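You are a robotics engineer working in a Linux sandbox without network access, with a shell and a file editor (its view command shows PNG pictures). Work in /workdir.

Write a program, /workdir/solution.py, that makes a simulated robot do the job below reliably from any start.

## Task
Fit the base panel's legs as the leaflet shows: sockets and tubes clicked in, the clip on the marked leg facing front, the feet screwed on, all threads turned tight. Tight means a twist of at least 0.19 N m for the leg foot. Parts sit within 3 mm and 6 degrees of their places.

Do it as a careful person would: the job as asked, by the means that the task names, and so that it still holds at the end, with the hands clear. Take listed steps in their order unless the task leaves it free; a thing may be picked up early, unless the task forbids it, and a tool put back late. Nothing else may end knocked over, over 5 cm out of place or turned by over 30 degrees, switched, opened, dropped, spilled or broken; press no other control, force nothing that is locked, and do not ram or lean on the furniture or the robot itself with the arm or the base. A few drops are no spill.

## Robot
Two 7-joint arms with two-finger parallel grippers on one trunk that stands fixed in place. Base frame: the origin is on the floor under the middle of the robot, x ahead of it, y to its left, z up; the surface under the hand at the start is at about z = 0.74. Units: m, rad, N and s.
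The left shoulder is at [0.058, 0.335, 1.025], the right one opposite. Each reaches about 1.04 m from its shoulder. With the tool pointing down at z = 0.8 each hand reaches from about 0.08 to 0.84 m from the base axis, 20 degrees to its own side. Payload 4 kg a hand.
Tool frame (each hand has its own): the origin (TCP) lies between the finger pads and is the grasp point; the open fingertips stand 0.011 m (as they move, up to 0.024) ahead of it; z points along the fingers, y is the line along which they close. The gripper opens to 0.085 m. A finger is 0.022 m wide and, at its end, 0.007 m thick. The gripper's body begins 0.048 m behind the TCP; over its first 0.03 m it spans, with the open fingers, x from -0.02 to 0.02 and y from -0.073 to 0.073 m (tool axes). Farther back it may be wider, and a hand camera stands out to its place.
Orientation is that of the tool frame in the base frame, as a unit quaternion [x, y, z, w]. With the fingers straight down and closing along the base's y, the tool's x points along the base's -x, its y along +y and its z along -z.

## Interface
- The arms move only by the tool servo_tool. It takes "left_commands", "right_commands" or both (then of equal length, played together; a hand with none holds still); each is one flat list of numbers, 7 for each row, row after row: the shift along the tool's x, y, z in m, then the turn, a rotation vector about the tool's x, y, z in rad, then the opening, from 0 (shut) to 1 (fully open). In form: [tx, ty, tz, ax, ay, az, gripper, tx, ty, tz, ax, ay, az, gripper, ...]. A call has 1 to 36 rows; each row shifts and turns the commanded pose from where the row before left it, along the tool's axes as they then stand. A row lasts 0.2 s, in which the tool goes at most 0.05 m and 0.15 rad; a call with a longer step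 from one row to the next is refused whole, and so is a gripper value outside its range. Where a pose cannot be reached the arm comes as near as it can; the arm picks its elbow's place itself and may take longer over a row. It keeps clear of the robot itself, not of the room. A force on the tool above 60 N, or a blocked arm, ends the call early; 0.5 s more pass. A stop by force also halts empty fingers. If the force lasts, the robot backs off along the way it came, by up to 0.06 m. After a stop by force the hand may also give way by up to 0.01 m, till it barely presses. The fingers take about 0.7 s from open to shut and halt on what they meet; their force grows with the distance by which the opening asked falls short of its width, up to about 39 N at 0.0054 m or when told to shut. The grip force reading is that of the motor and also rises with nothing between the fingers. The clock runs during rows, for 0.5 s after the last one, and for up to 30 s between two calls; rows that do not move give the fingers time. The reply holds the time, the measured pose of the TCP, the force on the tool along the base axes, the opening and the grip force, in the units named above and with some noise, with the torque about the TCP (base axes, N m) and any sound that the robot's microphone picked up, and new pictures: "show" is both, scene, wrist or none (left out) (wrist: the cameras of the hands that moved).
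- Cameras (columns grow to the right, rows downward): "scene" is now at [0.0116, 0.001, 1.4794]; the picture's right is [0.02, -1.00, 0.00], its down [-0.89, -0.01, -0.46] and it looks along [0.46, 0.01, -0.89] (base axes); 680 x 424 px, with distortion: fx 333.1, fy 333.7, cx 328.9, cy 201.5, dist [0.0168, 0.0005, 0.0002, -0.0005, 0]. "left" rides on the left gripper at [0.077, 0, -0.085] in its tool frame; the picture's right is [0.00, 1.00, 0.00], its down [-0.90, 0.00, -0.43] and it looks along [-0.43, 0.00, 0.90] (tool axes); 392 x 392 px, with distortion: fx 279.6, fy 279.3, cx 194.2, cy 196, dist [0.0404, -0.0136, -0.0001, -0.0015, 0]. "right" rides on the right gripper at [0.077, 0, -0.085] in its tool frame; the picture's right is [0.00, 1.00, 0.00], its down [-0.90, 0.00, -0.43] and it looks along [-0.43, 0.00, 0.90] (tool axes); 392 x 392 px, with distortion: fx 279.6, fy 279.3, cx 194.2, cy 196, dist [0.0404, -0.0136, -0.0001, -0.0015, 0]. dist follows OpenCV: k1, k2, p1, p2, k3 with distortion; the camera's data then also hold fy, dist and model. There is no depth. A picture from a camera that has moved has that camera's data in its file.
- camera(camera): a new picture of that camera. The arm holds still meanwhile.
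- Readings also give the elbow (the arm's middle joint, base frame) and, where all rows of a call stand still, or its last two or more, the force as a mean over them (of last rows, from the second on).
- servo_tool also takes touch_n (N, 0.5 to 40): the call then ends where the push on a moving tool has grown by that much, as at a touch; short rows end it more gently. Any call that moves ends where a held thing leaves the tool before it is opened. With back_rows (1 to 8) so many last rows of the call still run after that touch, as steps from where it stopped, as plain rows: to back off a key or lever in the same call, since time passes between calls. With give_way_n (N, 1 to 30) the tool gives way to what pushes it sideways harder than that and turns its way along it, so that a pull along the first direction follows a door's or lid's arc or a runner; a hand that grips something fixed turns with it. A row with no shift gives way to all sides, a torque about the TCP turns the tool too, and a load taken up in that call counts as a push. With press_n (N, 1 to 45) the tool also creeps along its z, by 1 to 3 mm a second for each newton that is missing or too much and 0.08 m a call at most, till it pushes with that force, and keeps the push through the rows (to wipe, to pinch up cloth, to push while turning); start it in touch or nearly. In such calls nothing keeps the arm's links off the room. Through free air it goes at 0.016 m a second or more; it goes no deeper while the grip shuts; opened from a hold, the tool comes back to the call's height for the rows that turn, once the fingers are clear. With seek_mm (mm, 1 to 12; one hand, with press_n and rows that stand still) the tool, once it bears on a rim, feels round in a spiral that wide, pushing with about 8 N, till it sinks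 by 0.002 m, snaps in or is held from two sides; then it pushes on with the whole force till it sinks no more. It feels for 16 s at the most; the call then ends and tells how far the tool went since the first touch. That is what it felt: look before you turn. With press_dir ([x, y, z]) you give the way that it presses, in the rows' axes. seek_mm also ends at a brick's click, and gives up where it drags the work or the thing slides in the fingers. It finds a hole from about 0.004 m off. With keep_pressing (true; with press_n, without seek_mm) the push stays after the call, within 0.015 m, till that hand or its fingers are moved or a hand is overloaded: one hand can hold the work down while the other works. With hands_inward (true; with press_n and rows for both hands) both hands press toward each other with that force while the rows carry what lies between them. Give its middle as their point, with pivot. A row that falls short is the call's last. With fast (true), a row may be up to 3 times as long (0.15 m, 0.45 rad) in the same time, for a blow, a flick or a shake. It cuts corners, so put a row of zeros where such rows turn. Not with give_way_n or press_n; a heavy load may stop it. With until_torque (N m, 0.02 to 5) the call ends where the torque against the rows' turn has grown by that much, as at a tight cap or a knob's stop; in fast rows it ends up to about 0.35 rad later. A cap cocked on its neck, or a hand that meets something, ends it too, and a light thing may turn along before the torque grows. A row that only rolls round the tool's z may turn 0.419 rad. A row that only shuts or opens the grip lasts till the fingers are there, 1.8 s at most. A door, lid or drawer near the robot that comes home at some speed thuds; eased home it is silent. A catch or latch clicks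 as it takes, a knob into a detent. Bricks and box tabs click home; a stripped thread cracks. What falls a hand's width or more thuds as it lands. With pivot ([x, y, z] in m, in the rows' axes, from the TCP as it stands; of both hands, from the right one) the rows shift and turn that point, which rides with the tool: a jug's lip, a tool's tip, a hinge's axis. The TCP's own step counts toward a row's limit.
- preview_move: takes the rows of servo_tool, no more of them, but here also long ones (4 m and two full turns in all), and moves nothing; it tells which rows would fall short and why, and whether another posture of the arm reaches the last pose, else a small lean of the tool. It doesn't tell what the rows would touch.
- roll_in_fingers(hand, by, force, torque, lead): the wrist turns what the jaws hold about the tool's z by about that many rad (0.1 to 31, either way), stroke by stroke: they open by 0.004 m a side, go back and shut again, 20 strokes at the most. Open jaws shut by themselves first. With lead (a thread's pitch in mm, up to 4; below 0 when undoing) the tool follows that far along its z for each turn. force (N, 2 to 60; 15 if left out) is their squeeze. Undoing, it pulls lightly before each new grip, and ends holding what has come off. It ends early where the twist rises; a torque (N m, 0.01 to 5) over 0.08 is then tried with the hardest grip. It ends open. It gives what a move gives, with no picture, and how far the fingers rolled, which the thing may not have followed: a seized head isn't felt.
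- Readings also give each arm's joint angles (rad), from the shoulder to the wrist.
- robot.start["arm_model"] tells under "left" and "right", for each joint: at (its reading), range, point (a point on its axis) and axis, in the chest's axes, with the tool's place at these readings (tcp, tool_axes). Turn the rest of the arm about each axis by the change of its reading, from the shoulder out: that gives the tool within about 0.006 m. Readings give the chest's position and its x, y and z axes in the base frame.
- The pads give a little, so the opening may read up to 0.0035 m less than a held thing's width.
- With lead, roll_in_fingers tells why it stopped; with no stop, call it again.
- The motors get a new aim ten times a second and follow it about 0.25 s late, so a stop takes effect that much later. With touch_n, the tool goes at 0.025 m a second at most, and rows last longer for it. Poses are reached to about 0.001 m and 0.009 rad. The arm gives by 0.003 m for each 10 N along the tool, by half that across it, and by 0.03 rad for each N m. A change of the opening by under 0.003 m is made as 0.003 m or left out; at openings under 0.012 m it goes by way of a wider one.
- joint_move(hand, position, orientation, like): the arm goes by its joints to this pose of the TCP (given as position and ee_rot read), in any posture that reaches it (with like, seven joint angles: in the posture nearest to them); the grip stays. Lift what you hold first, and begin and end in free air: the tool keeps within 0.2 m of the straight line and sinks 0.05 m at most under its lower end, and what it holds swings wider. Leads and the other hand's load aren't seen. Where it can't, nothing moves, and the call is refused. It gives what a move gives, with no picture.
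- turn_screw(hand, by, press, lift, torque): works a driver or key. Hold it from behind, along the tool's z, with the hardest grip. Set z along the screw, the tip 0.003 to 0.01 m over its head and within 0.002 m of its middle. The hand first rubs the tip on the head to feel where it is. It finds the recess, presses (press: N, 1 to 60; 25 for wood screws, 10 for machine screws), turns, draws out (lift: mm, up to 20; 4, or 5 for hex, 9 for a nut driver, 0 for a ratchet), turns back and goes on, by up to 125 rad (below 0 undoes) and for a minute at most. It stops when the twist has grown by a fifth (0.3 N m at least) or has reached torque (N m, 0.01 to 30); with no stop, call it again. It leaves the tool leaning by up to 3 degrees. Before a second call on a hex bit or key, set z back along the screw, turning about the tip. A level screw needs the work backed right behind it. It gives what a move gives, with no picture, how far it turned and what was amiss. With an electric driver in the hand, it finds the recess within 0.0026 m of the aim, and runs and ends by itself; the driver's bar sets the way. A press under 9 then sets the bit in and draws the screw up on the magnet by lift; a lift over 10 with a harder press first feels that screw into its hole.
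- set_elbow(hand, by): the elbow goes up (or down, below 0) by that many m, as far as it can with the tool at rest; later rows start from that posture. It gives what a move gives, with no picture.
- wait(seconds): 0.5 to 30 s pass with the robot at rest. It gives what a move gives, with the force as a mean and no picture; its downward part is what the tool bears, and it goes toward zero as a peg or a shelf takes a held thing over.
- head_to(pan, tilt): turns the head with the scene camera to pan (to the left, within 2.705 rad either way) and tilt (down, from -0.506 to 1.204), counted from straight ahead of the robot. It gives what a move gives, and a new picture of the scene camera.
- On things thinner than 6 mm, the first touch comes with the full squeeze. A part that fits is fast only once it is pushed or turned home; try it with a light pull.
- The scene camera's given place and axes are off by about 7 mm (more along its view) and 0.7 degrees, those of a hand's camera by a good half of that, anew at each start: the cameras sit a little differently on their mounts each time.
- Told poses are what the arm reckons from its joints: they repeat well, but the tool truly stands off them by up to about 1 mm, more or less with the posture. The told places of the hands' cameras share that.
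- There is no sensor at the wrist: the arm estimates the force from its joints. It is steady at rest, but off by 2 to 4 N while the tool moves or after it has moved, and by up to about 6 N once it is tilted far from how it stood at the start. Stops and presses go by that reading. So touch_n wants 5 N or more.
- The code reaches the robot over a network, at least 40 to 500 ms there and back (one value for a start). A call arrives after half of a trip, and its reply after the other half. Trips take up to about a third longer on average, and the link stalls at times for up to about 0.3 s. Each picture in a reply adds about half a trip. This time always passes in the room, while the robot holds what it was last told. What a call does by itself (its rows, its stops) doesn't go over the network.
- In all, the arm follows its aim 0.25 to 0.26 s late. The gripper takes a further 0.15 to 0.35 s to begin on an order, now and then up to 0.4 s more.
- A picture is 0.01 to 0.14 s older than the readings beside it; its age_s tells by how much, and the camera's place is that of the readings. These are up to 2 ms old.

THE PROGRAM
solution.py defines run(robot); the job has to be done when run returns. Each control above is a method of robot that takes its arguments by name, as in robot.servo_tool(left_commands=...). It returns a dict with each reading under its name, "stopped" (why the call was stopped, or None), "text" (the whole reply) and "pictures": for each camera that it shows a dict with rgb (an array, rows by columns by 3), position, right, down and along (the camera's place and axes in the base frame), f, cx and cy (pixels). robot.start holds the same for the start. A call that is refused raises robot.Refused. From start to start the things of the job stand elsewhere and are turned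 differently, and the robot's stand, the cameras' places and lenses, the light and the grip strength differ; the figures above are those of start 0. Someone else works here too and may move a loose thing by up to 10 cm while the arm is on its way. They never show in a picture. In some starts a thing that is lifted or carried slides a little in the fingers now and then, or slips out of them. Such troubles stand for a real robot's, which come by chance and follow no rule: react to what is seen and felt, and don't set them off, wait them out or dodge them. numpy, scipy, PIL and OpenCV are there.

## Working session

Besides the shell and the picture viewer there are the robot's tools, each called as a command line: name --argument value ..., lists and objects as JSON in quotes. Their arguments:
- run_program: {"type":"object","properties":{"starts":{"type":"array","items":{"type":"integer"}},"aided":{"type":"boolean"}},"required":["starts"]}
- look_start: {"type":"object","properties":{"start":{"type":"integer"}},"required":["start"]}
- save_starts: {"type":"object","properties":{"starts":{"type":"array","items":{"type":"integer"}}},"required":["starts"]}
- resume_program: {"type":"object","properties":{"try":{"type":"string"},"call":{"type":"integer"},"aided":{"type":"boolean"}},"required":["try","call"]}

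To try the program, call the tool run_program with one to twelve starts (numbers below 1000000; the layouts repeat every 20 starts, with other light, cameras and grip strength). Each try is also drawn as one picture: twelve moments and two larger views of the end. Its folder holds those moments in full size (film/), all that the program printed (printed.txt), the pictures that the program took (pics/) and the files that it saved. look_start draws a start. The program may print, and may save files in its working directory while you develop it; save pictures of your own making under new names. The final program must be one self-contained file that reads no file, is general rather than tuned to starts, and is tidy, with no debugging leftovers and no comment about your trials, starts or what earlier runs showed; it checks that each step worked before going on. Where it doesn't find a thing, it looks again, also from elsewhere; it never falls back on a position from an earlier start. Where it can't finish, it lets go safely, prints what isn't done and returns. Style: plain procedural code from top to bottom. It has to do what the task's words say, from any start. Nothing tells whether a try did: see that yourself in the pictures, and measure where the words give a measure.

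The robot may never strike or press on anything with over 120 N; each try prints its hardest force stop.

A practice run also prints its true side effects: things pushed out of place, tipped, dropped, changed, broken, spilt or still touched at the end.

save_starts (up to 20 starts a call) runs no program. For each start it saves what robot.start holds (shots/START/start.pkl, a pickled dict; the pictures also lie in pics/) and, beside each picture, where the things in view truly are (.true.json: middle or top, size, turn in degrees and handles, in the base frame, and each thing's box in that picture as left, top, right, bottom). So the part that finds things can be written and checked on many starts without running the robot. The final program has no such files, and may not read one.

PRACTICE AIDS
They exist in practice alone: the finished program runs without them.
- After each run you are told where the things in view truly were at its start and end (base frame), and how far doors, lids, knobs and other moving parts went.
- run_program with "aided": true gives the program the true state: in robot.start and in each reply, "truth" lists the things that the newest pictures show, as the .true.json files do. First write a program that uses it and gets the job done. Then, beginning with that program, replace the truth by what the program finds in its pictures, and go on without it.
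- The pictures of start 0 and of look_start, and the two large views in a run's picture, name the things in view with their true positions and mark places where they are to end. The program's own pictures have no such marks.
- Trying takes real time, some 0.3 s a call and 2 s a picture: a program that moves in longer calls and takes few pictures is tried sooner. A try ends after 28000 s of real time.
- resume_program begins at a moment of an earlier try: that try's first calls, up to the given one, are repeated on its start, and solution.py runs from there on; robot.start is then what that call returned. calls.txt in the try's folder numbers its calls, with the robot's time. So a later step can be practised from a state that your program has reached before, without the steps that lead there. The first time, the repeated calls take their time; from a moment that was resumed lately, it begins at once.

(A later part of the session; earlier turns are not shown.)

```bash
cd /workdir && ls && ls runs | tail -20 && wc -l src/*.py
```

```text
build.py
dev
mont.py
pics
runs
shots
solution.py
src
src_bak1
src_bak2
src_bak3
src_bak4
src_bak5
start0
tr.py
v
041_start63
042_start114
043_start114
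044_start114
045_start114
046_start114
047_start63
048_start63
049_start124
049_start125
049_start126
049_start127
049_start128
049_start129
049_start130
049_start131
049_start132
049_start133
049_start134
049_start137
  108 src/a_base.py
   79 src/b_shapes.py
  213 src/c_vision.py
   63 src/d_panel.py
  317 src/e_find.py
  171 src/f_reach.py
  177 src/g_plan.py
  134 src/h_move.py
  298 src/i_look.py
  359 src/j_act.py
  103 src/z_run.py
 2022 total
```

```bash
cd /workdir && cat src/j_act.py src/z_run.py
```

```text
# ---------------------------------------------------------------- taking and putting down

def shut_on(held):
    set_grip(0)
    if abs(reading("grip_width") - held["width"]) > 0.004:
        set_grip(held["width"] + held["spare"])
        raise Setback(f"the fingers have missed the {held['kind']}")
    state["held"] = held


def close_on(kind, grasp):
    """Comes down on a part from above its grasp pose and shuts the fingers on it."""
    if np.dot((1, 0.05), apart(shift(z=APPROACH) @ grasp["tool"], state["aim"])) > 0.015:
        go(shift(z=APPROACH) @ grasp["tool"])
    set_grip(grasp["width"] + grasp["spare"])
    slide(shift(z=0.045) @ grasp["tool"])
    slide(shift(z=0.03) @ grasp["tool"])
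    if slide(grasp["tool"], 0.005, touch_n=8) and apart(grasp["tool"], tool_pose())[0] > 0.004:
        raise Setback(f"the fingers have met something on their way to the {kind}")
    shut_on(dict(grasp, kind=kind))
    state["held"]["grip"] = inv(tool_pose()) @ grasp["tool"] @ grasp["grip"]


def let_go():
    width, state["held"] = state["held"]["width"], None
    set_grip(width + SPARE_OPENING)


def take(part, legs, grasp):
    """Looks at a part from the side and from above, lifts it and sees how it sits in the fingers."""
    def regrasp(near):
        found = choose_grasp(part, legs, [state["hand"]], near)
        if found is None:
            raise Setback(f"the {kind} can't be gripped where it is")
        return found

    kind, known = part["kind"], dict(part)
    use_hand(grasp["hand"])
    if kind == "tube" and np.sin(tilt(part["pose"])) > 0.7:
        axis = np.arctan2(part["pose"][1, 2], part["pose"][0, 2])
        views = looks_at([(middle_of(part), (axis, axis + np.pi), 45, 0.24)])
    else:
        views = looks_at([(middle_of(part), lean_and_twist(grasp["tool"])[1] + np.radians((-80, 80)), 30)])
    views = views or [look_at(middle_of(part), np.radians(np.arange(0, 360, 45)))]
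    bearing = lean_and_twist(state["aim"])[1]
    first = refit(part, views, [other for other in known_parts() if other is not part])
    if first is None or first["merit"] < 0.7:
        views += looks_at([(middle_of(part), bearing + np.radians((-90, 90)), 30)])
    part = locate(known, views)
    if kind == "tube" and not way_round(views[0], part):
        views += looks_at([(middle_of(part), bearing + np.pi, 45, 0.24)])
        part = locate(known, views)
    grasp = regrasp(None)
    go(shift(z=APPROACH) @ grasp["tool"])
    views.append(look())
    part = locate(known, views)
    grasp = regrasp(grasp["tool"])
    close_on(kind, grasp)
    state["loose"] = [other for other in state["loose"] if other is not part]
    lift(0.1 if kind == "socket" else APPROACH, 0.015)
    view = look()
    see_grip(view)
    if kind == "socket" and tilt(part["pose"]) < 0.1:
        see_pegs(view, part["pose"])


def put_down():
    """Lays the held part on a free spot, as upright and as handy for the next grasp as may be."""
    held, others = state["held"], known_parts()
    poses, costs = restings(held["kind"], held, free_spots(state["hand"], others), others)
    if not np.isfinite(costs.min()):
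        raise Setback(f"there is no place to put the {held['kind']} down")
    pose = poses[costs.argmin()]
    tool = pose @ inv(held["grip"])
    go(shift(z=0.04) @ tool)
    slide(shift(z=0.012) @ tool)
    slide(shift(z=-0.004) @ tool, 0.003, touch_n=6)
    state["loose"].append(dict(kind=held["kind"], pose=pose, merit=1, odds=1, views=0, examined=tilt(pose) < 0.01))
    let_go()
    lift(APPROACH)


def lay_aside(part):
    """Lifts a part that has just been seen and puts it down elsewhere."""
    grasp = choose_grasp(part, [], list(SIDE))
    if grasp is None:
        raise Setback(f"the {part['kind']} can't be laid aside")
    use_hand(grasp["hand"])
    close_on(part["kind"], grasp)
    lift(APPROACH, 0.015)
    see_grip(look())
    put_down()


# ---------------------------------------------------------------- setting parts on their legs

# Between which heights over its seat a part seems to stand when it has found its way in.
ENTERED = {"socket": (-0.01, 0.006), "tube": (-0.01, 0.012), "clip": (-0.01, 0.05), "foot": (0.005, 0.019)}


def height_over(home):
    return (tool_pose() @ state["held"]["grip"])[2, 3] - home[2, 3]


def press(force, rows, **options):
    """Pushes the held part straight down with this force."""
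    play([state["aim"]] * rows, press_n=force, press_dir=(state["aim"][:3, :3].T @ -UP).tolist(), **options)


def hover(leg, twist):
    """Brings the held part above and beside its leg, to where the hand's camera sees past it."""
    kind = state["held"]["kind"]
    mouth = shift(z=MOUTH_HEIGHT[kind]) @ seat(kind, leg)
    tool = mouth @ spin(twist) @ inv(state["held"]["grip"])
    ahead = unit(tool[:3, 0] * (1, 1, 0))
    offsets = block((-0.05, -0.03, 0, 0.04), (0, -0.05, 0.05), (0.03, 0.05, 0.08, 0.12))
    tools = frame(pos=offsets @ [ahead, np.cross(UP, ahead), UP]) @ tool
    marks = np.vstack([apply(mouth, disc(0.022, 0)), apply(seat("socket", leg), disc(0.035, 0))])[::3]
    go(easiest(tools, 8 * norm(offsets, axis=1) - 4 * share_in_sight(tools, marks, balls_now()), balls_now()))


def is_in(home):
    """Whether the held part has clicked, or has gone down far enough and not beside its seat."""
    low, high = ENTERED[state["held"]["kind"]]
    beside = norm((tool_pose() @ state["held"]["grip"] - home)[:2, 3])
    return state["clicked"] or (low < height_over(home) < high and beside < 0.008)


def lower(home, tool):
    """Lowers the held part onto its seat from just over the mouth, with a light push if it catches on the rim."""
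    kind = state["held"]["kind"]
    lowest = shift(z=CLIP_DROP if kind == "clip" else -0.003) @ tool
    slide(shift(z=MOUTH_HEIGHT[kind] + 0.005) @ tool)
    slide(lowest, 0.0015 if kind == "foot" else 0.003, touch_n=7)
    if not is_in(home):
        press(12, 6)
    if kind == "clip" and CLIP_DROP + 0.003 < height_over(home) < MOUTH_HEIGHT[kind] - 0.004:
        slide(shift(z=lowest[2, 3] - state["aim"][2, 3]) @ state["aim"], 0.003, touch_n=12)


def set_in(leg, twist, feel_round):
    """Sets the held part on its leg, turned by the twist. Returns whether it has found its way in.

    A part that catches is aimed anew if it has slid in the fingers or the panel has moved.
    """
    held, tried = state["held"], None
    kind, mouth = held["kind"], MOUTH_HEIGHT[held["kind"]]
    for _ in range(3):
        hover(leg, twist)
        view = look()
        see_grip(view)
        home = see_seat(view, kind, leg)
        tool = home @ spin(twist) @ inv(held["grip"])
        if tried is not None and np.dot((1, 0.03), apart(tried, tool)) < 0.002:
            break
        go(shift(z=mouth + 0.016) @ tool)
        state["clicked"], tried = False, tool
        lower(home, tool)
        if feel_round and not is_in(home):
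            press(12, 6, seek_mm=3)
        if is_in(home):
            return True
        lift(mouth + HOVER - height_over(home), 0.01)
    return False


def bring_to_leg(legs):
    """Sets the held part on the handiest of these legs, or puts it down if it can't go to any as it is held."""
    held = state["held"]
    kind = held["kind"]
    for attempt in range(5):
        if kind == "socket" and attempt:
            held["grip"] = held["grip"] @ spin(np.pi / 2)  # its hidden pegs may stand the other way
        cost, leg, twist = min((cost + 0.5 * (leg != held["leg"]), leg, twist)
                               for leg in legs for twist, cost in zip(*fittings(kind, leg, held)))
        if held["leg"] is None or not np.isfinite(cost):
            put_down()
            return
        held["leg"] = leg
        if set_in(leg, twist, feel_round=attempt > 1):
            state["fitted"][kind, leg], state["pending"] = shift(z=ENTRY_HEIGHT[kind]), (kind, leg)
            return
    raise Setback(f"the {kind} does not go in")


def see_standing(kind, leg, view=None):
    """The offset from its seat in which the part stands on this leg, in this view or else in views from its sides.

    A part that is gone counts as loose again.
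    """
    offset = None if view is None else standing(view, kind, leg)
    for x, y, _ in LEGS[leg] * [(-1, 0, 0), (0, -1, 0), (1, 0, 0)]:  # the first two have the panel behind the part
        middle, bearing = apply(seat(kind, leg), [MIDDLE[kind]])[0], heading(state["panel"]) + np.arctan2(y, x)
        for view in looks_at([(middle, bearing, 35)] if offset is None else []):
            track_panel(view)
            offset = standing(view, kind, leg)
    if offset is None:
        del state["fitted"][kind, leg]
        state["pending"] = None
        raise Setback(f"the {kind} is not on its leg")
    return offset


def grip_standing(kind, leg):
    """Takes hold of the part that stands on this leg; of any but the clip with the fingers straight down."""
    part = dict(kind=kind, pose=seat(kind, leg) @ state["fitted"][kind, leg])
    others = [other for other in known_parts() if (other["kind"], other.get("leg")) != (kind, leg)]
    options = [grasp for grasp in grasps(part, SIDE, others)
               if kind == "clip" or (grasp["fits"] and slant(grasp["tool"]) < 0.02)]
    if not options:
        raise Setback(f"the {kind} can't be gripped on its leg")
    for grasp in options:
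        grasp["cost"] += (grasp["hand"] != state["hand"]) + 0.05 * apart(state["aim"], grasp["tool"])[1]
        grasp["cost"] += min(fittings(kind, leg, grasp)[1].min(), 8) if kind == "clip" else 0
    grasp = min(options, key=lambda grasp: grasp["cost"])
    use_hand(grasp["hand"])
    go(shift(z=APPROACH) @ grasp["tool"])
    view = look()
    home = see_seat(view, kind, leg)
    offset = see_standing(kind, leg, view)
    if kind == "clip" or abs(offset - state["fitted"][kind, leg])[2, 3] > 0.003:
        state["fitted"][kind, leg] = offset
    if kind == "tube" and way_round(view, dict(part, pose=home @ offset)) < 0:
        del state["fitted"][kind, leg]
        state["pending"] = None
        lay_aside(dict(part, pose=turned_over(part)))
        raise Setback("the tube stood upside down in its socket")
    close_on(kind, dict(grasp, tool=home @ state["fitted"][kind, leg] @ inv(grasp["grip"])))


# ---------------------------------------------------------------- making parts fast

TIGHT = 0.5  # N m; 0.19 are asked for, and the reading may be off by 0.3
SLOW_TURN = 2.6  # the last part of the thread, in rad, is turned slowly


def click_home():
    """Presses the held part down, harder and harder, till it is heard to click."""
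    for force in (30, 45):
        if not state["clicked"]:
            press(force, 10)
    if not state["clicked"]:
        slide(shift(z=-0.003) @ state["aim"], 0.001)
    press(3, 10)
    if not state["clicked"]:
        raise Setback(f"the {state['held']['kind']} has not clicked in")


def wrist_roll():
    return SIDE[state["hand"]] * reading("joint angles")[6]


def roll_room(direction, limit):
    """How far the hand can roll about the leg till its wrist is at this limit or the furniture is in the way."""
    angles = np.arange(0, 1.08 * (limit - direction * wrist_roll()), 0.05)
    blocked = clearance(hand_balls(FULL_OPENING), state["aim"] @ spin(direction * angles), state["furniture"]) < 0.008
    return max(angles[~np.maximum.accumulate(blocked)], default=0.0)


def roll_tool(angle, step, **options):
    """Rolls the tool clockwise, following the thread if it holds the foot. Returns why it stopped early, or None."""
    angles = np.linspace(0, angle, int(abs(angle) / step) + 2)[1:]
    lead = np.outer(angles * THREAD_LEAD * bool(state["held"]), UP)
    return play(state["aim"] @ spin(angles) @ frame(pos=lead), **options)


def feels_tight(idle):
    """Turns on in tiny steps and tells whether the twist climbs, or stays, well over its idle reading."""
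    twists = [0.0] * 3
    for _ in range(7):
        play([state["aim"] @ spin(0.012)])
        twists.append(reading("moment")[2] - idle)
        if twists[-1] > TIGHT + 0.2 or min(twists[-4:]) > TIGHT:
            return True
    return False


def screw_home(leg):
    """Turns the held foot in, stroke by stroke and slowly at the end, till it is tight."""
    held, idle = state["held"], [reading("moment")[2]]
    to_go = state["fitted"]["foot", leg][2, 3] / THREAD_LEAD
    for _ in range(60):
        fast = to_go > SLOW_TURN + 0.1
        limit = 2.3 if fast else 1.7
        if roll_room(1, limit) < (1.0 if fast else 0.3):
            let_go()
            roll_tool(-roll_room(-1, limit), 0.4)
            shut_on(held)
        angle, before = min(roll_room(1, limit), to_go - SLOW_TURN if fast else 0.5), wrist_roll()
        if fast:
            stopped = roll_tool(angle, 0.14, until_torque=0.9)
        else:
            stopped = roll_tool(angle, 0.015, until_torque=0.45, press_n=8)
        to_go -= wrist_roll() - before if stopped else angle
        state["fitted"]["foot", leg] = shift(z=max(to_go, 0) * THREAD_LEAD)
        if (stopped or reading("moment")[2] - np.median(idle) > TIGHT) and feels_tight(np.median(idle)):
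            if to_go < 2 * np.pi:
                return
            roll_tool(before - wrist_roll() - 0.3, 0.1)
            raise Setback("the foot has jammed in its thread")
        idle.append(reading("moment")[2])
    raise Setback("the foot has not come tight")


def turn_clip(leg):
    """Turns the held clip about its leg toward the front and takes it down, as far as the hand is free to go."""
    held, offset = state["held"], state["fitted"]["clip", leg]
    shares = np.linspace(0, 1, 3 + int(abs(heading(offset)) / 0.05 + abs(offset[2, 3]) / 0.002))
    steps = frame(pos=-np.outer(shares * offset[2, 3], UP)) @ spin(-shares * heading(offset))
    tools = state["aim"] @ held["grip"] @ steps @ inv(held["grip"])
    things = obstacles([part for part in known_parts() if part.get("leg") != leg])[2:]
    free = np.isfinite(placing_costs(state["hand"], tools, held["width"], APPROACH, things))
    play(tools[np.logical_and.accumulate(free)], touch_n=7)


def check_clip(tolerance):
    """Looks whether the clip, which sits loosely on its leg, is down on its socket and faces the front."""
    leg = state["marked"]
    state["pending"] = ("clip", leg)
    use_hand("left" if seat("clip", leg)[1, 3] > 0 else "right")
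    offset = state["fitted"]["clip", leg] = see_standing("clip", leg)
    if offset[2, 3] > 0.005 or abs(heading(offset)) > tolerance:
        raise Setback("the clip is not home")
    state["pending"] = None


def check_foot(view, leg):
    """Sees whether the foot that has come tight is down on its tube."""
    offset = standing(view, "foot", leg)
    if offset is not None and offset[2, 3] > 0.004:
        state["fitted"]["foot", leg], state["pending"] = offset, ("foot", leg)
        raise Setback("the foot is not home")


def make_fast(kind, leg):
    """Brings the part that stands on this leg home, lets go of it and looks at the result."""
    askew = {"clip": np.inf, "foot": 0.05}.get(kind, 0.25)
    if state["held"] and slant(state["aim"]) > askew and not state["clicked"]:
        let_go()
        lift(APPROACH)
    if not state["held"]:
        grip_standing(kind, leg)
    if kind == "foot":
        screw_home(leg)
    elif kind == "clip":
        turn_clip(leg)
    else:
        click_home()
    state["fitted"][kind, leg] = np.eye(4)
    state.update(pending=(kind, leg) if kind == "clip" else None, clicked=False)
    let_go()
    lift(APPROACH + 0.02)
    if kind == "clip":
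        check_clip(0.045)
        return
    view = look()
    track_panel(view)
    if kind == "foot":
        check_foot(view, leg)
# ---------------------------------------------------------------- the job

def make_room(kind):
    """Moves a loose part aside that lies close to one of this kind, so that the fingers get at that."""
    pairs = [(spacing(other, part), other)
             for part in loose_parts(kind) for other in state["loose"] if other is not part]
    for distance, part in sorted(pairs, key=lambda pair: pair[0]):
        grasp = choose_grasp(part, [], list(SIDE)) if distance < 0.09 else None
        if grasp is not None:
            take(part, [], grasp)
            put_down()
            return
    raise Setback(f"no {kind} is in sight and in reach")


def fit_next(kind):
    """Takes one more part of this kind to a leg; those that lie awkwardly go first, while there is a choice of legs."""
    examine_new(kind)
    legs = open_legs(kind)
    plans = [(choose_grasp(part, legs, list(SIDE)), part) for part in loose_parts(kind)]
    plans = [(grasp["total"] - 6 * (grasp["leg"] is not None and tilt(part["pose"]) > 0.5), grasp, part)
             for grasp, part in plans if grasp is not None]
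    if not plans:
        make_room(kind)
        return
    _, grasp, part = min(plans, key=lambda plan: plan[0])
    state["failed"].append(grasp["tool"])
    take(part, legs, grasp)
    state["failed"].pop()
    bring_to_leg(legs)


def back_off():
    """Gets the working hand clear after a setback; a part that stands on its leg is left there."""
    if state["hand"]:
        if state["held"] and state["pending"]:
            let_go()
        elif not state["held"] and state["opening"] == 0:
            set_grip(0.065)
        lift(APPROACH if state["aim"][2, 3] < SAFE_HEIGHT - APPROACH else 0)


def empty_hand():
    if state["held"]:
        use_hand(state["held"]["hand"])
        put_down()


def undone():
    """The kinds of the parts that are not yet fast, in the leaflet's order."""
    return [kind for kind in COUNT for _ in range(unfitted(kind) + (kind in (state["pending"] or ())))]


def work():
    """Fits one part after another; after a setback it looks the table over and goes on from what it sees.

    The work on the feet may turn the clip, so that is looked at once more at the end.
    """
    setbacks, upset = 0, False
    for _ in range(100):
        kind = (undone() or ["clip"])[0]
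        try:
            if upset:
                back_off()
            if state["marked"] is None:
                first_survey()
            elif upset:
                survey(kind, thorough=setbacks % 3 == 2)
                empty_hand()
            upset = False
            if not undone():
                check_clip(0.07)
                return
            if state["pending"] is None:
                fit_next(kind)
            if state["pending"] is not None:
                make_fast(*state["pending"])
                setbacks = 0
        except Setback as setback:
            print(f"Setback: {setback}.")
            setbacks, upset = setbacks + 1, True
            if setbacks > 9:
                return


def run(robot):
    state.update(robot=robot, reading=dict(robot.start), chest=np.array(robot.start["chest position"]), table=0.74,
                 mounts={}, casts={}, panel=None, top=None, marked=None, furniture=[], boards=[], loose=[],
                 fitted={}, pending=None, failed=[], hand=None, held=None, opening=FULL_OPENING, clicked=False)
    for hand in SIDE:
        state["hand"] = hand
        state["aim"] = tool_pose()
        slide(shift(-0.08, 0, SAFE_HEIGHT - state["aim"][2, 3]) @ state["aim"])
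        swing_to(PARKED)
    state["hand"] = None

    work()

    for step in (back_off, empty_hand, park):
        with suppress(Setback):
            step()
    missing = ", ".join(f"{undone().count(kind)} x {kind}" for kind in COUNT if kind in undone())
    print(f"Not fitted: {missing}." if missing else "All sockets, tubes, the clip and the feet are fitted.")
```

```bash
cd /workdir && cat src/a_base.py src/b_shapes.py src/f_reach.py src/g_plan.py
```

```text
"""Fits the legs of a base panel: sockets, tubes, clip and feet, in the leaflet's order.

Every part has its own frame, with the origin at the end that goes in first and z along its axis,
pointing up once the part is fitted. Poses are 4 x 4 matrices in the base frame, lengths are in m.
"""
import itertools
from contextlib import suppress
from functools import partial

import cv2
import numpy as np
from numpy.lib.stride_tricks import sliding_window_view
from numpy.linalg import inv, norm
from scipy.ndimage import gaussian_filter1d, map_coordinates
from scipy.spatial.transform import Rotation

SIDE = {"left": 1, "right": -1}
UP = np.array([0.0, 0.0, 1.0])
DOWN = np.diag([-1.0, 1.0, -1.0])

# All that the program knows of the robot and the table; run() fills it.
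state = {}


class Setback(Exception):
    """A step has not worked; the job goes on after a new look at the table."""


# ---------------------------------------------------------------- geometry

def unit(vector):
    vector = np.asarray(vector, float)
    return vector / np.maximum(norm(vector, axis=-1, keepdims=True), 1e-12)


def turn(vector):
    return Rotation.from_rotvec(vector).as_matrix()


def rotvec(matrix):
    return Rotation.from_matrix(matrix).as_rotvec()


def frame(rot=np.eye(3), pos=(0, 0, 0)):
    rot, pos = np.asarray(rot, float), np.asarray(pos, float)
    pose = np.zeros(np.broadcast_shapes(rot.shape[:-2], pos.shape[:-1]) + (4, 4))
    pose[..., :3, :3], pose[..., :3, 3], pose[..., 3, 3] = rot, pos, 1
    return pose


def shift(x=0.0, y=0.0, z=0.0):
    return frame(pos=(x, y, z))


def spin(angle):
    return frame(turn(np.multiply.outer(angle, UP)))


def pitch(angle):
    return frame(turn(np.multiply.outer(angle, [0.0, 1.0, 0.0])))


def apply(pose, points):
    return np.asarray(points) @ np.swapaxes(pose[..., :3, :3], -1, -2) + pose[..., None, :3, 3]


def nudge(pose, step, centre):
    """The pose shifted by step[:3] and turned about the centre by step[3:]."""
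    rot = cv2.Rodrigues(np.array(step[3:], float))[0]
    return frame(rot, centre + step[:3] - rot @ centre) @ pose


def heading(pose):
    return np.arctan2(pose[1, 0], pose[0, 0])


def tilt(pose):
    return np.arccos(np.clip(pose[2, 2], -1, 1))


def slant(tools):
    """How far the fingers point away from straight down."""
    return np.arccos(np.clip(-tools[..., 2, 2], -1, 1))


def apart(first, second):
    """The distance and the angle between two poses."""
    step = inv(first) @ second
    return norm(step[..., :3, 3], axis=-1), norm(rotvec(step[..., :3, :3]), axis=-1)


def wrap(angle, period=2 * np.pi):
    return (angle + period / 2) % period - period / 2


def disc(radius, z, x=0.0, y=0.0):
    angle = np.linspace(0, 2 * np.pi, 48, endpoint=False)
    return np.c_[x + radius * np.cos(angle), y + radius * np.sin(angle), np.full(48, z)]


def lathe(*profile):
    return np.vstack([disc(radius, z) for radius, z in profile])


def block(xs, ys, zs):
    return np.array(list(itertools.product(xs, ys, zs)), float)


# ---------------------------------------------------------------- the things

PANEL_HALF = np.array([0.182, 0.14])
PANEL_THICKNESS = 0.018
LEGS = [np.array([x, y, 0.0]) for y in (0.09, -0.09) for x in (-0.135, 0.135)]
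PEG_X = 0.016
ARROW = np.array([[-0.022, -0.11, 0], [0.022, -0.11, 0], [0, -0.134, 0]])
LABEL = block((-0.055, 0.055), (-0.01, 0.05), (0,))
PANEL_RIM = np.array([p for p in block(np.linspace(-1, 1, 9), np.linspace(-1, 1, 7), (0,)) if np.abs(p).max() == 1])

RIB = np.vstack([block((-half, half), (-0.001, 0.001), (z,)) for half, z in ((0.0335, 0.004), (0.021, 0.017))])
PEGS = [lathe((0.0047, -0.01), (0.0047, 0)) + (x, 0, 0) for x in (-PEG_X, PEG_X)]

# Each part as convex solids.
SOLIDS = {
    "socket": [block((-0.028, 0.028), (-0.028, 0.028), (0, 0.0038)), lathe((0.021, 0.004), (0.021, 0.027)),
               apply(spin(np.pi / 4), RIB), apply(spin(-np.pi / 4), RIB)] + PEGS,
    "tube": [lathe((0.015, 0), (0.0161, 0.001), (0.0161, 0.099), (0.015, 0.1))],
    "clip": [lathe((0.0204, 0), (0.0204, 0.018)), block((-0.007, 0.007), (-0.037, -0.019), (0, 0.018)),
             block((-0.022, 0.022), (-0.0399, -0.0362), (0, 0.022))],
    "foot": [lathe((0.009, 0.0005), (0.0103, 0.003), (0.0103, 0.022)), lathe((0.0175, 0.022), (0.0175, 0.042)),
             lathe((0.017, 0.041), (0.029, 0.0438), (0.029, 0.047), (0.0285, 0.048))],
}
CLIP_BORE = 0.017
TINT = {"socket": "dark", "tube": "dark", "clip": "pale", "foot": "dark"}  # the picture layer that each part fills
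MIDDLE = {"socket": (0, 0, 0.011), "tube": (0, 0, 0.05), "clip": (0, -0.008, 0.01), "foot": (0, 0, 0.03)}
SEAT_HEIGHT = {"socket": 0.0, "tube": 0.005, "clip": 0.028, "foot": 0.083}
ENTRY_HEIGHT = {"socket": 0.002, "tube": 0.002, "clip": 0.0, "foot": 0.016}  # over the seat, till it is made fast
THREAD_LEAD = 0.004 / (2 * np.pi)
COUNT = {"socket": 4, "tube": 4, "clip": 1, "foot": 4}

# The ways a part comes to rest: its roll and pitch, the headings that look different (degrees), and
# how readily that way is believed.
RESTS = {
    "socket": [(0, 0, range(0, 90, 10), 1), (180, 0, range(0, 90, 15), 0.85),
               (105, 0, range(0, 360, 20), 0.85), (22, 0, range(0, 360, 20), 0.85)],
    "tube": [(0, 0, [0], 1), (0, 90, range(0, 180, 12), 1)],
    "clip": [(0, 0, range(0, 360, 15), 1)],
    "foot": [(0, 0, [0], 1), (0, 180, [0], 0.9), (0, 67, range(0, 360, 20), 1)],
}

BOARD_HALF = 0.078
BOARD_PITCH = 0.085
BOARD_HOLES = block((-0.5, 0.5), (-0.5, 0.5), (0,)) * BOARD_PITCH
LEAFLET_FACE = np.array([[x, y, z] for x, z in ((-0.0965, 0), (0, 0.265)) for y in (-0.21, 0.21)])


def faces_of(kind, pose=np.eye(4)):
    """What outlines a part in a picture: pairs of a picture layer and the solids that stand out in it."""
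    if kind != "clip":
        return [("black", SOLIDS[kind])]
    if abs(pose[2, 2]) < 0.6:
        return [("pale", SOLIDS[kind])]
    pick = np.max if pose[2, 2] > 0 else np.min
    tops = [solid[solid[:, 2] == pick(solid[:, 2])] for solid in SOLIDS["clip"]]
    return [("white", tops), ("not white", [disc(CLIP_BORE, tops[0][0, 2])])]


def panel_faces():
    holes = [disc(0.005, 0, leg[0] + x, leg[1]) for leg in LEGS for x in (-PEG_X, PEG_X)]
    return [("white", [PANEL_RIM * np.r_[PANEL_HALF, 0]]), ("white", [LABEL]), ("not white", [ARROW]), ("black", holes)]


def fingertip(width):
    """How far the fingertips stand ahead of the grasp point at this opening."""
    return np.interp(width, (0, 0.033, 0.042, 0.058, 0.072, 0.085), (0.024, 0.023, 0.022, 0.019, 0.0155, 0.011))


def finger_solids(width):
    y, z = width / 2, fingertip(width)
    pad = block((-0.011, 0.011), (y, y + 0.0075), (z - 0.0375, z))
    link = np.vstack([block((-0.008, 0.008), (y + 0.004, y + 0.009), (z - 0.006,)),
                      block((-0.0135, 0.0135), (y, y + 0.015), (z - 0.035,)),
                      block((-0.02, 0.02), (y - 0.004, y + 0.016), (z - 0.05,))])
    knuckle = np.vstack([block((-0.02, 0.02), (y, y + 0.016), (z - 0.04,)),
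                         block((-0.02, 0.02), (0.012, y + 0.025), (-0.06,))])
    return [solid * (1, side, 1) for solid in (pad, link, knuckle) for side in (1, -1)]


# ---------------------------------------------------------------- reach and clearance

UPPER_ARM, FOREARM, HAND_LENGTH = 0.4215, 0.3145, 0.3095
NEAREST, FARTHEST = 0.25, 0.727
FULL_OPENING = 0.085
LENS, SIGHT = np.array([0.077, 0.0, -0.085]), np.array([-0.431, 0.0, 0.902])

# Balls (x, y, z, radius) that wrap a carried part.
WRAPS = {
    "socket": [(0, 0, 0.01, 0.023)] + [(x, y, 0.002, 0.012) for x in (-0.02, 0.02) for y in (-0.02, 0.02)],
    "tube": [(0, 0, z, 0.018) for z in np.linspace(0.012, 0.088, 5)],
    "clip": [(0, 0, 0.009, 0.022), (-0.013, -0.036, 0.011, 0.014), (0.013, -0.036, 0.011, 0.014)],
    "foot": [(0, 0, 0.01, 0.012), (0, 0, 0.04, 0.03)],
}


def wrist_span(hand, tools):
    shoulder = state["chest"] + (0.058, 0.335 * SIDE[hand], 0)
    return tools[..., :3, 3] - HAND_LENGTH * tools[..., :3, 2] - shoulder


def posture(hand, tools, swivel=0.3):
    """Shoulder-to-wrist distance and the three wrist joints for tool poses, with the elbow up and swung out."""
    fingers, closing, span = tools[..., :3, 2], tools[..., :3, 1], wrist_span(hand, tools)
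    reach = norm(span, axis=-1, keepdims=True)
    along = span / reach
    up = unit(UP - along * along[..., 2:])
    outward = np.cos(swivel) * up + np.sin(swivel) * SIDE[hand] * np.cross(up, along)
    ahead = np.clip((reach ** 2 + UPPER_ARM ** 2 - FOREARM ** 2) / (2 * reach), -UPPER_ARM, UPPER_ARM)
    forearm = unit(span - ahead * along - np.sqrt(UPPER_ARM ** 2 - ahead ** 2) * outward)
    elbow_hinge, wrist_hinge = np.cross(along, outward), unit(np.cross(fingers, forearm))

    def angle(a, b, axis):
        return np.arctan2((np.cross(a, b) * axis).sum(axis=-1), (a * b).sum(axis=-1))

    bend = np.arccos(np.clip((forearm * fingers).sum(axis=-1), -1, 1))
    twist, roll = angle(elbow_hinge, wrist_hinge, forearm), SIDE[hand] * angle(wrist_hinge, closing, fingers)
    return reach[..., 0], twist, bend, roll


def burden(value, easy, limit):
    """0 up to the easy value, rising ever more steeply toward the limit, and infinite beyond it."""
    share = np.maximum((value - easy) / (limit - easy), 0)
    return np.where(share > 1, np.inf, share ** 2 + 2 * share ** 16)


def strain(hand, tools, any_roll=False):
    """How hard the tool poses are for the arm: 0 for easy, infinite for out of reach."""
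    total = burden(wrist_span(hand, tools)[..., 0], 0.16, 0.08)
    for swivel in (0.1, 0.45):
        reach, twist, bend, roll = posture(hand, tools, swivel)
        total = total + 0.5 * (burden(reach, 0.69, FARTHEST + 0.001) + burden(reach, 0.28, NEAREST - 0.001)
                               + burden(bend, 1.8, 2.0) + burden(bend, 0.4, 0.12) + burden(np.abs(twist), 1.5, 2.5)
                               + (0 if any_roll else burden(np.abs(roll), 2.3, 2.9)))
    return total


def hand_balls(width, held=None):
    """Balls (x, y, z, radius) in the tool's frame that wrap the hand, the wrist, the cameras and a held part."""
    y, tip = width / 2, fingertip(width)
    half = [(x, y + 0.00375, tip - z, 0.00375) for x in (-0.0078, 0, 0.0078) for z in (0.0034, 0.013, 0.023, 0.033)]
    half += [(0, y + 0.008, tip - 0.018, 0.007), (0, 0.3 * y + 0.048, -0.058, 0.013), (0, 0.056, -0.08, 0.013),
             (0, 0.03, -0.085, 0.028), (-0.042, 0.007, -0.104, 0.018), (0.058, 0.025, -0.17, 0.028)]
    half += [(side * x, *rest) for side in (-1, 1) for x, *rest in (
        (0.006, y + 0.011, tip - 0.032, 0.009), (0.008, y + 0.015, tip - 0.048, 0.013),
        (0.006, 0.6 * y + 0.03, -0.06, 0.017), (0.008, 0.022, -0.056, 0.013), (0.008, 0.007, -0.056, 0.013))]
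    middle = [(0, 0, -0.105, 0.04), (0, 0, -0.14, 0.047), (0, 0, -0.19, 0.048), (0, 0, -0.24, 0.05), (0, 0, -0.3, 0.06),
              (0.085, 0, -0.098, 0.024), (0.055, 0, -0.12, 0.022)]
    balls = np.vstack([half, np.array(half) * (1, -1, 1, 1), middle])
    if held is not None:
        wrap_balls = np.array(WRAPS[held["kind"]], float)
        balls = np.vstack([balls, np.c_[apply(held["grip"], wrap_balls[:, :3]), wrap_balls[:, 3]]])
    return balls


def part_obstacles(part):
    """A part as boxes and cylinders; a socket's ribs and pegs are left out."""
    things = []
    for solid in SOLIDS[part["kind"]][:2 if part["kind"] == "socket" else None]:
        low, high = solid.min(axis=0), solid.max(axis=0)
        things.append(dict(pose=part["pose"] @ shift(*(low + high) / 2), half=(high - low) / 2, round=len(solid) > 8))
    return things


def obstacles(parts=None):
    """All that stands on the table, with these parts (the known ones by default), and the table itself."""
    table = dict(pose=shift(z=state["table"] - 1), half=np.array([5.0, 5.0, 1.0]))
    parts = known_parts() if parts is None else parts
    return [table, panel_box()] + state["boards"] + state["furniture"] + [o for p in parts for o in part_obstacles(p)]


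def clearance(balls, tools, things):
    """For each tool pose, the least gap between the balls and the things; gaps over 0.06 m count as 0.06 m."""
    points = apply(tools, balls[:, :3]).astype(np.float32)
    least = np.full(points.shape[:-1], 0.06, np.float32)
    for thing in things:
        middle = thing["pose"][:3, 3].astype(np.float32)
        near = ((points - middle) ** 2).sum(axis=-1) < (norm(thing["half"]) + 0.12) ** 2
        local = np.abs(apply(inv(thing["pose"]), points[near]))
        if thing.get("round"):
            excess = np.c_[np.hypot(local[:, 0], local[:, 1]), local[:, 2]] - thing["half"][1:]
        else:
            excess = local - thing["half"]
        gap = norm(np.maximum(excess, 0), axis=1) + np.minimum(excess.max(axis=1), 0)
        least[near] = np.minimum(least[near], gap - np.broadcast_to(balls[:, 3], near.shape)[near])
    return least.min(axis=-1)


def share_in_sight(tools, points, balls):
    """For each tool pose, the share of the points that its camera has in the picture and that no ball hides."""
    rays, centres = apply(inv(tools), points) - LENS, balls[:, :3] - LENS
    along = unit(rays) @ centres.T
    hidden = (along > 0.03) & (along < norm(rays, axis=-1)[..., None])
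    hidden &= (centres ** 2).sum(axis=1) - along ** 2 < balls[:, 3] ** 2
    return ((unit(rays) @ SIGHT > np.cos(0.56)) & ~hidden.any(axis=-1)).mean(axis=-1)


def lean_and_twist(pose):
    """A tool's orientation as a lean away from straight down after a twist about the vertical."""
    lean = unit(np.cross(-UP, pose[:3, 2])) * slant(pose)
    return lean, heading(turn(-lean) @ pose[:3, :3] @ DOWN)


def glide(start, end, turns=0, step=0.035):
    """Poses from one (left out) to another, with that many extra turns about the vertical."""
    (lean0, twist0), (lean1, twist1) = lean_and_twist(start), lean_and_twist(end)
    twist = wrap(twist1 - twist0) + 2 * np.pi * turns
    count = max(norm((end - start)[:3, 3]) / step, (abs(twist) + norm(lean1 - lean0)) / 0.14)
    share = np.linspace(0, 1, int(count) + 2)[1:, None]
    return frame(turn(lean0 + share * (lean1 - lean0)) @ turn(UP * (twist0 + share * twist)) @ DOWN,
                 start[:3, 3] + share * (end - start)[:3, 3])


def within_reach(hand, tools):
    """The tool poses, moved level toward or away from the shoulder where they lie out of reach."""
    span = wrist_span(hand, tools)
    level = norm(span[:, :2], axis=1)
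    limits = [np.sqrt(np.maximum(limit ** 2 - span[:, 2] ** 2, 0.03)) for limit in (NEAREST, FARTHEST)]
    tools = tools.copy()
    tools[:, :2, 3] += span[:, :2] * (np.clip(level, *limits) / level - 1)[:, None]
    return tools


def find_route(hand, start, goal, roll, balls):
    """The easiest free way for the tool: straight, or up, across and down, if need be by an easy posture."""
    things = obstacles()
    margin = min(0.015, clearance(balls, np.array([start, goal]), things).min() - 0.003)
    top, best = max(start[2, 3], goal[2, 3]), (np.inf, None)
    heights = [None] + [top + rise for rise in (0, 0.04, 0.08, 0.13, 0.2)]
    for by_hub, height in itertools.product((False, True), heights):
        ends = [end if height is None else shift(z=height - end[2, 3]) @ end for end in (start, goal)]
        for turns in (0, -1, 1):
            across = glide(*ends, turns)
            if by_hub:
                hub = shift(0.42, 0.2 * SIDE[hand], across[len(across) // 2, 2, 3])
                hub = hub @ spin(lean_and_twist(across[len(across) // 2])[1]) @ frame(DOWN)
                across = np.concatenate([glide(ends[0], hub), glide(hub, ends[1])])
            path = np.concatenate([glide(start, ends[0]), ends[:1], across, ends[1:], glide(ends[1], goal)])
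            path = np.concatenate([within_reach(hand, path[:-1]), [goal]])
            rolls = np.unwrap(posture(hand, np.concatenate([[start], path]))[3])
            rolls += roll - rolls[0] - wrap(roll - rolls[0])
            cost = 0.02 * len(path) + np.minimum(strain(hand, path, any_roll=True), 6).max()
            cost += 30 * max(np.abs(rolls[3:]).max() - max(2.8, abs(rolls[0])), 0)
            if cost < best[0] and abs(rolls[-1]) < np.pi:
                gaps = clearance(balls, path, things)
                cost += ramp(gaps, 0.035, 0.015).sum() * 0.05
                if cost < best[0] and gaps.min() > margin:
                    best = (cost, path)
    return best[1] if best[0] < 12 else None


# ---------------------------------------------------------------- choosing grasps

# Where the pads take a part: the point between them in the part's frame, how far behind the fingertips
# it lies, the part's width there, the turns of the grasp round its axis in degrees, and a cost.
# A makeshift hold serves to move the part, but not to fit it.
MAKESHIFT = 3
ANY_TURN, SQUARE_TURNS = range(0, 360, 15), range(0, 360, 90)
HOLDS = {
    "socket": [((0, 0, 0.0185), 0.012, 0.042, SQUARE_TURNS, 0), ((0, 0, 0.022), 0.012, 0.042, SQUARE_TURNS, 0.2),
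               ((0, 0, 0.02), 0.006, 0.042, SQUARE_TURNS, 0.6), ((0, 0, 0.002), 0.01, 0.056, SQUARE_TURNS, MAKESHIFT)],
    "tube": [((0, 0, 0.064), 0.019, 0.033, ANY_TURN, 0), ((0, 0, 0.078), 0.019, 0.033, ANY_TURN, 0.1),
             ((0, 0, 0.064), 0.007, 0.033, ANY_TURN, 0.3), ((0, 0, 0.048), 0.007, 0.033, ANY_TURN, 0.6),
             ((0, 0, 0.08), 0.007, 0.033, ANY_TURN, 0.6), ((0, 0, 0.022), 0.007, 0.032, ANY_TURN, MAKESHIFT),
             ((0, 0, 0.05), 0.002, 0.033, ANY_TURN, MAKESHIFT + 2)],
    "clip": [((0, -0.0097, 0.014), 0.009, 0.0605, (0, 180), 0),
             ((0, -0.0097, 0.005), 0.009, 0.0605, (0, 180), MAKESHIFT),
             ((0, 0, 0.013), 0.009, 0.0412, (90, 270), MAKESHIFT),
             ((0, -0.038, 0.005), 0.008, 0.044, (90, 270), MAKESHIFT + 2)],
    "foot": [((0, 0, 0.0455), 0.016, 0.058, ANY_TURN, 0), ((0, 0, 0.0455), 0.009, 0.058, ANY_TURN, 0.3),
             ((0, 0, 0.028), 0.007, 0.035, ANY_TURN, MAKESHIFT),
             ((0, 0, 0.009), 0.006, 0.021, ANY_TURN, MAKESHIFT + 2)],
}
SPARE_OPENING = 0.014
MOUTH_HEIGHT = {"socket": 0.01, "tube": 0.023, "clip": 0.077, "foot": 0.022}
CLIP_DROP = 0.016
HOVER = 0.025
APPROACH = 0.07
AWKWARD, DETOUR = 4.5, 2.0
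TIPS_UPRIGHT = 1.12  # the tilt up to which a flat part that is set on its edge falls back on its base


def upright_roll(part):
    """The part's pose, with a round part rolled about its axis so that its y axis lies level."""
    pose = part["pose"]
    if part["kind"] in ("tube", "foot") and 0.05 < tilt(pose) < np.pi - 0.05:
        return pose @ spin(np.arctan2(pose[2, 1], pose[2, 0]))
    return pose


def grasps(part, hands, others, spare=SPARE_OPENING):
    """Ways to take the part: the hand, the part's pose in the tool's frame, its width there and a cost.

    Where there is no room for the fingers, they come less widely opened and may lean far to one side.
    """
    pose, things, found = upright_roll(part), obstacles(others), []
    cramped = spare < SPARE_OPENING
    sideways = 0.55 if cramped else 0.25 + 0.2 * (part["kind"] == "socket")
    for point, depth, width, turns, cost in HOLDS[part["kind"]]:
        rolls, leans, _ = np.radians(block(turns, range(-180, 180, 6), (0,))).T
        tools = pose @ shift(*point) @ spin(rolls) @ frame(DOWN) @ pitch(-leans) @ shift(z=depth - fingertip(width))
        tools = tools[(tools[:, 2, 2] < -0.45) & (np.abs(tools[:, 2, 1]) < sideways)]
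        for hand in hands:
            costs = cost + np.maximum(strain(hand, tools), strain(hand, shift(z=APPROACH) @ tools))
            ways, costs = tools[np.isfinite(costs)], costs[np.isfinite(costs)]
            if not len(ways):
                continue
            balls = hand_balls(width + spare)
            descent = np.array([shift(z=rise) @ ways for rise in (0, 0.015, 0.03, 0.05, APPROACH)])
            costs += burden(clearance(balls, descent, things[1:]).min(axis=0), 0.012, 0.002)
            costs += 0.2 * burden(np.minimum(clearance(balls, descent, part_obstacles(part)).min(axis=0),
                                             clearance(hand_balls(width), ways, things[:1])), 0.003, 0.0015)
            costs += slant(ways) ** 2 + 4 * np.abs(ways[:, 2, 1])
            found += [dict(hand=hand, tool=way, grip=inv(way) @ pose, width=width, spare=spare, cost=total,
                           fits=cost < MAKESHIFT) for way, total in zip(ways, costs) if np.isfinite(total)]
    if not found and not cramped:
        return grasps(part, hands, others, spare / 2)
    return sorted(found, key=lambda grasp: grasp["cost"])


def placing_costs(hand, tools, width, rise, things):
    """The cost of bringing the tool down to each of these poses from that far above, and of letting go there."""
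    costs = np.maximum(strain(hand, tools), strain(hand, shift(z=rise) @ tools))
    ok = np.isfinite(costs)
    if ok.any():
        descent = np.array([shift(z=share * rise) @ tools[ok] for share in (0, 0.5, 1)])
        costs[ok] += burden(clearance(hand_balls(width + SPARE_OPENING), descent, things).min(axis=0), 0.02, 0.004)
    return costs


def fittings(kind, leg, grasp):
    """The turns of the part about its leg in which this grasp can fit it, with their costs."""
    turns = np.radians(np.arange(0, 360, {"socket": 180, "clip": 360}.get(kind, 15)))
    seats = seat(kind, leg) @ shift(z=CLIP_DROP * (kind == "clip")) @ spin(turns)
    tools = seats @ inv(grasp["grip"])
    things = obstacles([part for part in known_parts() if part.get("leg") != leg])[2:]
    costs = placing_costs(grasp["hand"], tools, grasp["width"], MOUTH_HEIGHT[kind] + HOVER, things)
    body = hand_balls(grasp["width"])
    costs += burden(clearance(body[body[:, 2] < -0.05], tools, [panel_box()]), 0.02, 0.008)
    eyes = apply(tools, [LENS])[:, 0]
    beyond = seats[:, :3, 3] + unit((seats[:, :3, 3] - eyes) * (1, 1, 0)) * 0.07
    costs += 0.4 * np.array([not covers(panel_box(), point) for point in beyond])
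    return turns, costs + 3 * slant(tools) ** 2


def free_spots(hand, others):
    """Level places with room around them, on the table or on the panel, the handiest first."""
    spots = block(np.arange(0.28, 0.7, 0.03), np.arange(-0.48, 0.49, 0.03), (0,))
    spots[:, 2] = [supports(spot)[0] for spot in spots]
    rings = np.vstack([disc(radius, 0.01)[::2] for radius in (0.01, 0.04, 0.07)])
    free = clearance(np.c_[rings, np.full(len(rings), 0.006)], frame(pos=spots), obstacles(others)) > 0.002
    level = [all(covers(state["top"], edge) and covers(panel_box(), edge) == covers(panel_box(), spot)
                 for edge in spot + disc(0.07, 0)[::6]) for spot in spots]
    spots = spots[free & level]
    if not len(spots):
        raise Setback("there is no free place on the table")
    return spots[np.argsort(norm(spots[:, :2] - (0.42, 0.2 * SIDE[hand]), axis=1))][:40:4]


def regrasp_costs(kind, grasp, poses, things):
    """The cost of taking the part up again from each of these poses, with the hand leaning halfway toward its axis."""
    fingers = -unit(1.1 * UP + poses[:, :3, 2] - 0.16 * poses[:, :3, 1])
    across = unit(np.cross((poses @ inv(grasp["grip"]))[:, :3, 1], fingers))
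    points = apply(poses, [HOLDS[kind][0][0]])[:, 0]
    tools = frame(np.stack([across, np.cross(fingers, across), fingers], axis=-1), points)
    return np.minimum(*(placing_costs(grasp["hand"], way, grasp["width"], APPROACH, things)
                        + burden((apply(way, [LENS])[:, 0] - points)[:, 2], 0.03, 0.005)
                        for way in (tools, tools @ spin(np.pi))))


def restings(kind, grasp, spots, others):
    """The poses in which this grasp can put the part down, with costs that favour an easy next grasp.

    As a last resort the part is set on an edge, as upright as may be, and tips over when it is let go.
    Where the fingers reach below it, it falls a little.
    """
    rests = [settle(kind, rot, np.zeros(3), 0)
             for rot in (frame(DOWN) @ pitch(np.radians((-60, 0, 60))) @ grasp["grip"])[:, :3, :3]]
    rests = [(rest, 2 * MAKESHIFT + 20 * (tilt(rest) > TIPS_UPRIGHT) + 8 * np.sin(tilt(rest))) for rest in rests]
    for roll, lean, _, _ in RESTS[kind]:
        rest = settle(kind, Rotation.from_euler("xy", (roll, lean), degrees=True).as_matrix(), np.zeros(3), 0)
        rolled = rest @ spin(np.radians(np.arange(0, 360, {"socket": 180, "clip": 360}.get(kind, 5))))
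        tools = rolled @ inv(grasp["grip"])
        best = np.argmin(tools[:, 2, 2] + 3 * np.abs(tools[:, 2, 1]))
        if tools[best, 2, 2] < -0.4:
            rests.append((rolled[best], 0))
    balls, turns, poses, costs = hand_balls(grasp["width"]), spin(np.radians(np.arange(0, 360, 30))), [], []
    for rest, cost in rests:
        fall = max(0.002 - (apply(rest @ inv(grasp["grip"]), balls[:, :3])[:, 2] - balls[:, 3]).min(), 0)
        poses += [shift(*spot + fall * UP) @ turned @ rest for spot in spots for turned in turns]
        costs += [cost + 2 * tilt(rest) + 400 * fall] * (len(spots) * len(turns))
    poses, things = np.array(poses), obstacles(others)[2:]
    tools = poses @ inv(grasp["grip"])
    costs = np.array(costs) + slant(tools) ** 2 + placing_costs(grasp["hand"], tools, grasp["width"], APPROACH, things)
    costs += burden(clearance(balls, tools, [panel_box()]), 0.002, 0.001)
    return poses, costs + np.minimum(regrasp_costs(kind, grasp, poses, things), 3)


def choose_grasp(part, legs, hands, near=None):
    """The cheapest grasp with which the part can go straight to one of these legs, or None.

    Where there is none, or only an awkward one, the grasp is for putting the part down in a better way, and
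    has no leg. A grasp near a given tool pose is preferred, and one near a grasp that has failed is avoided.
    """
    kind, others = part["kind"], [other for other in known_parts() if other is not part]
    options = grasps(part, hands, others)
    for grasp in options:
        grasp["cost"] += 0.6 * (grasp["hand"] != state["hand"])
        grasp["cost"] += 0 if near is None else np.dot((20, 2), apart(near, grasp["tool"]))
        grasp["cost"] += 1.5 * sum(np.dot((30, 1.5), apart(failed, grasp["tool"])) < 1 for failed in state["failed"])
    options.sort(key=lambda grasp: grasp["cost"])
    best = dict(total=np.inf)
    for grasp in options:
        lean = slant(grasp["grip"])
        if grasp["fits"] and lean < 1.65 and grasp["cost"] + 3 * lean ** 2 < best["total"]:
            for leg in legs:
                total = grasp["cost"] + fittings(kind, leg, grasp)[1].min()
                best = dict(grasp, leg=leg, total=total) if total < best["total"] else best
    if best["total"] > AWKWARD:
        spots, tried = {hand: free_spots(hand, others) for hand in hands}, set()
        hopes = [DETOUR + grasp["cost"] + min(slant(grasp["grip"]) ** 2, np.pi) for grasp in options]
        for hope, grasp in sorted(zip(hopes, options), key=lambda pair: pair[0]):
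            way = (grasp["hand"], *grasp["grip"][:3, 2:].round(3).ravel())
            if hope < best["total"] and way not in tried and len(tried) < 150:
                tried.add(way)
                total = DETOUR + grasp["cost"] + restings(kind, grasp, spots[grasp["hand"]], others)[1].min()
                best = dict(grasp, leg=None, total=total) if total < best["total"] else best
    return best if np.isfinite(best["total"]) else None
```

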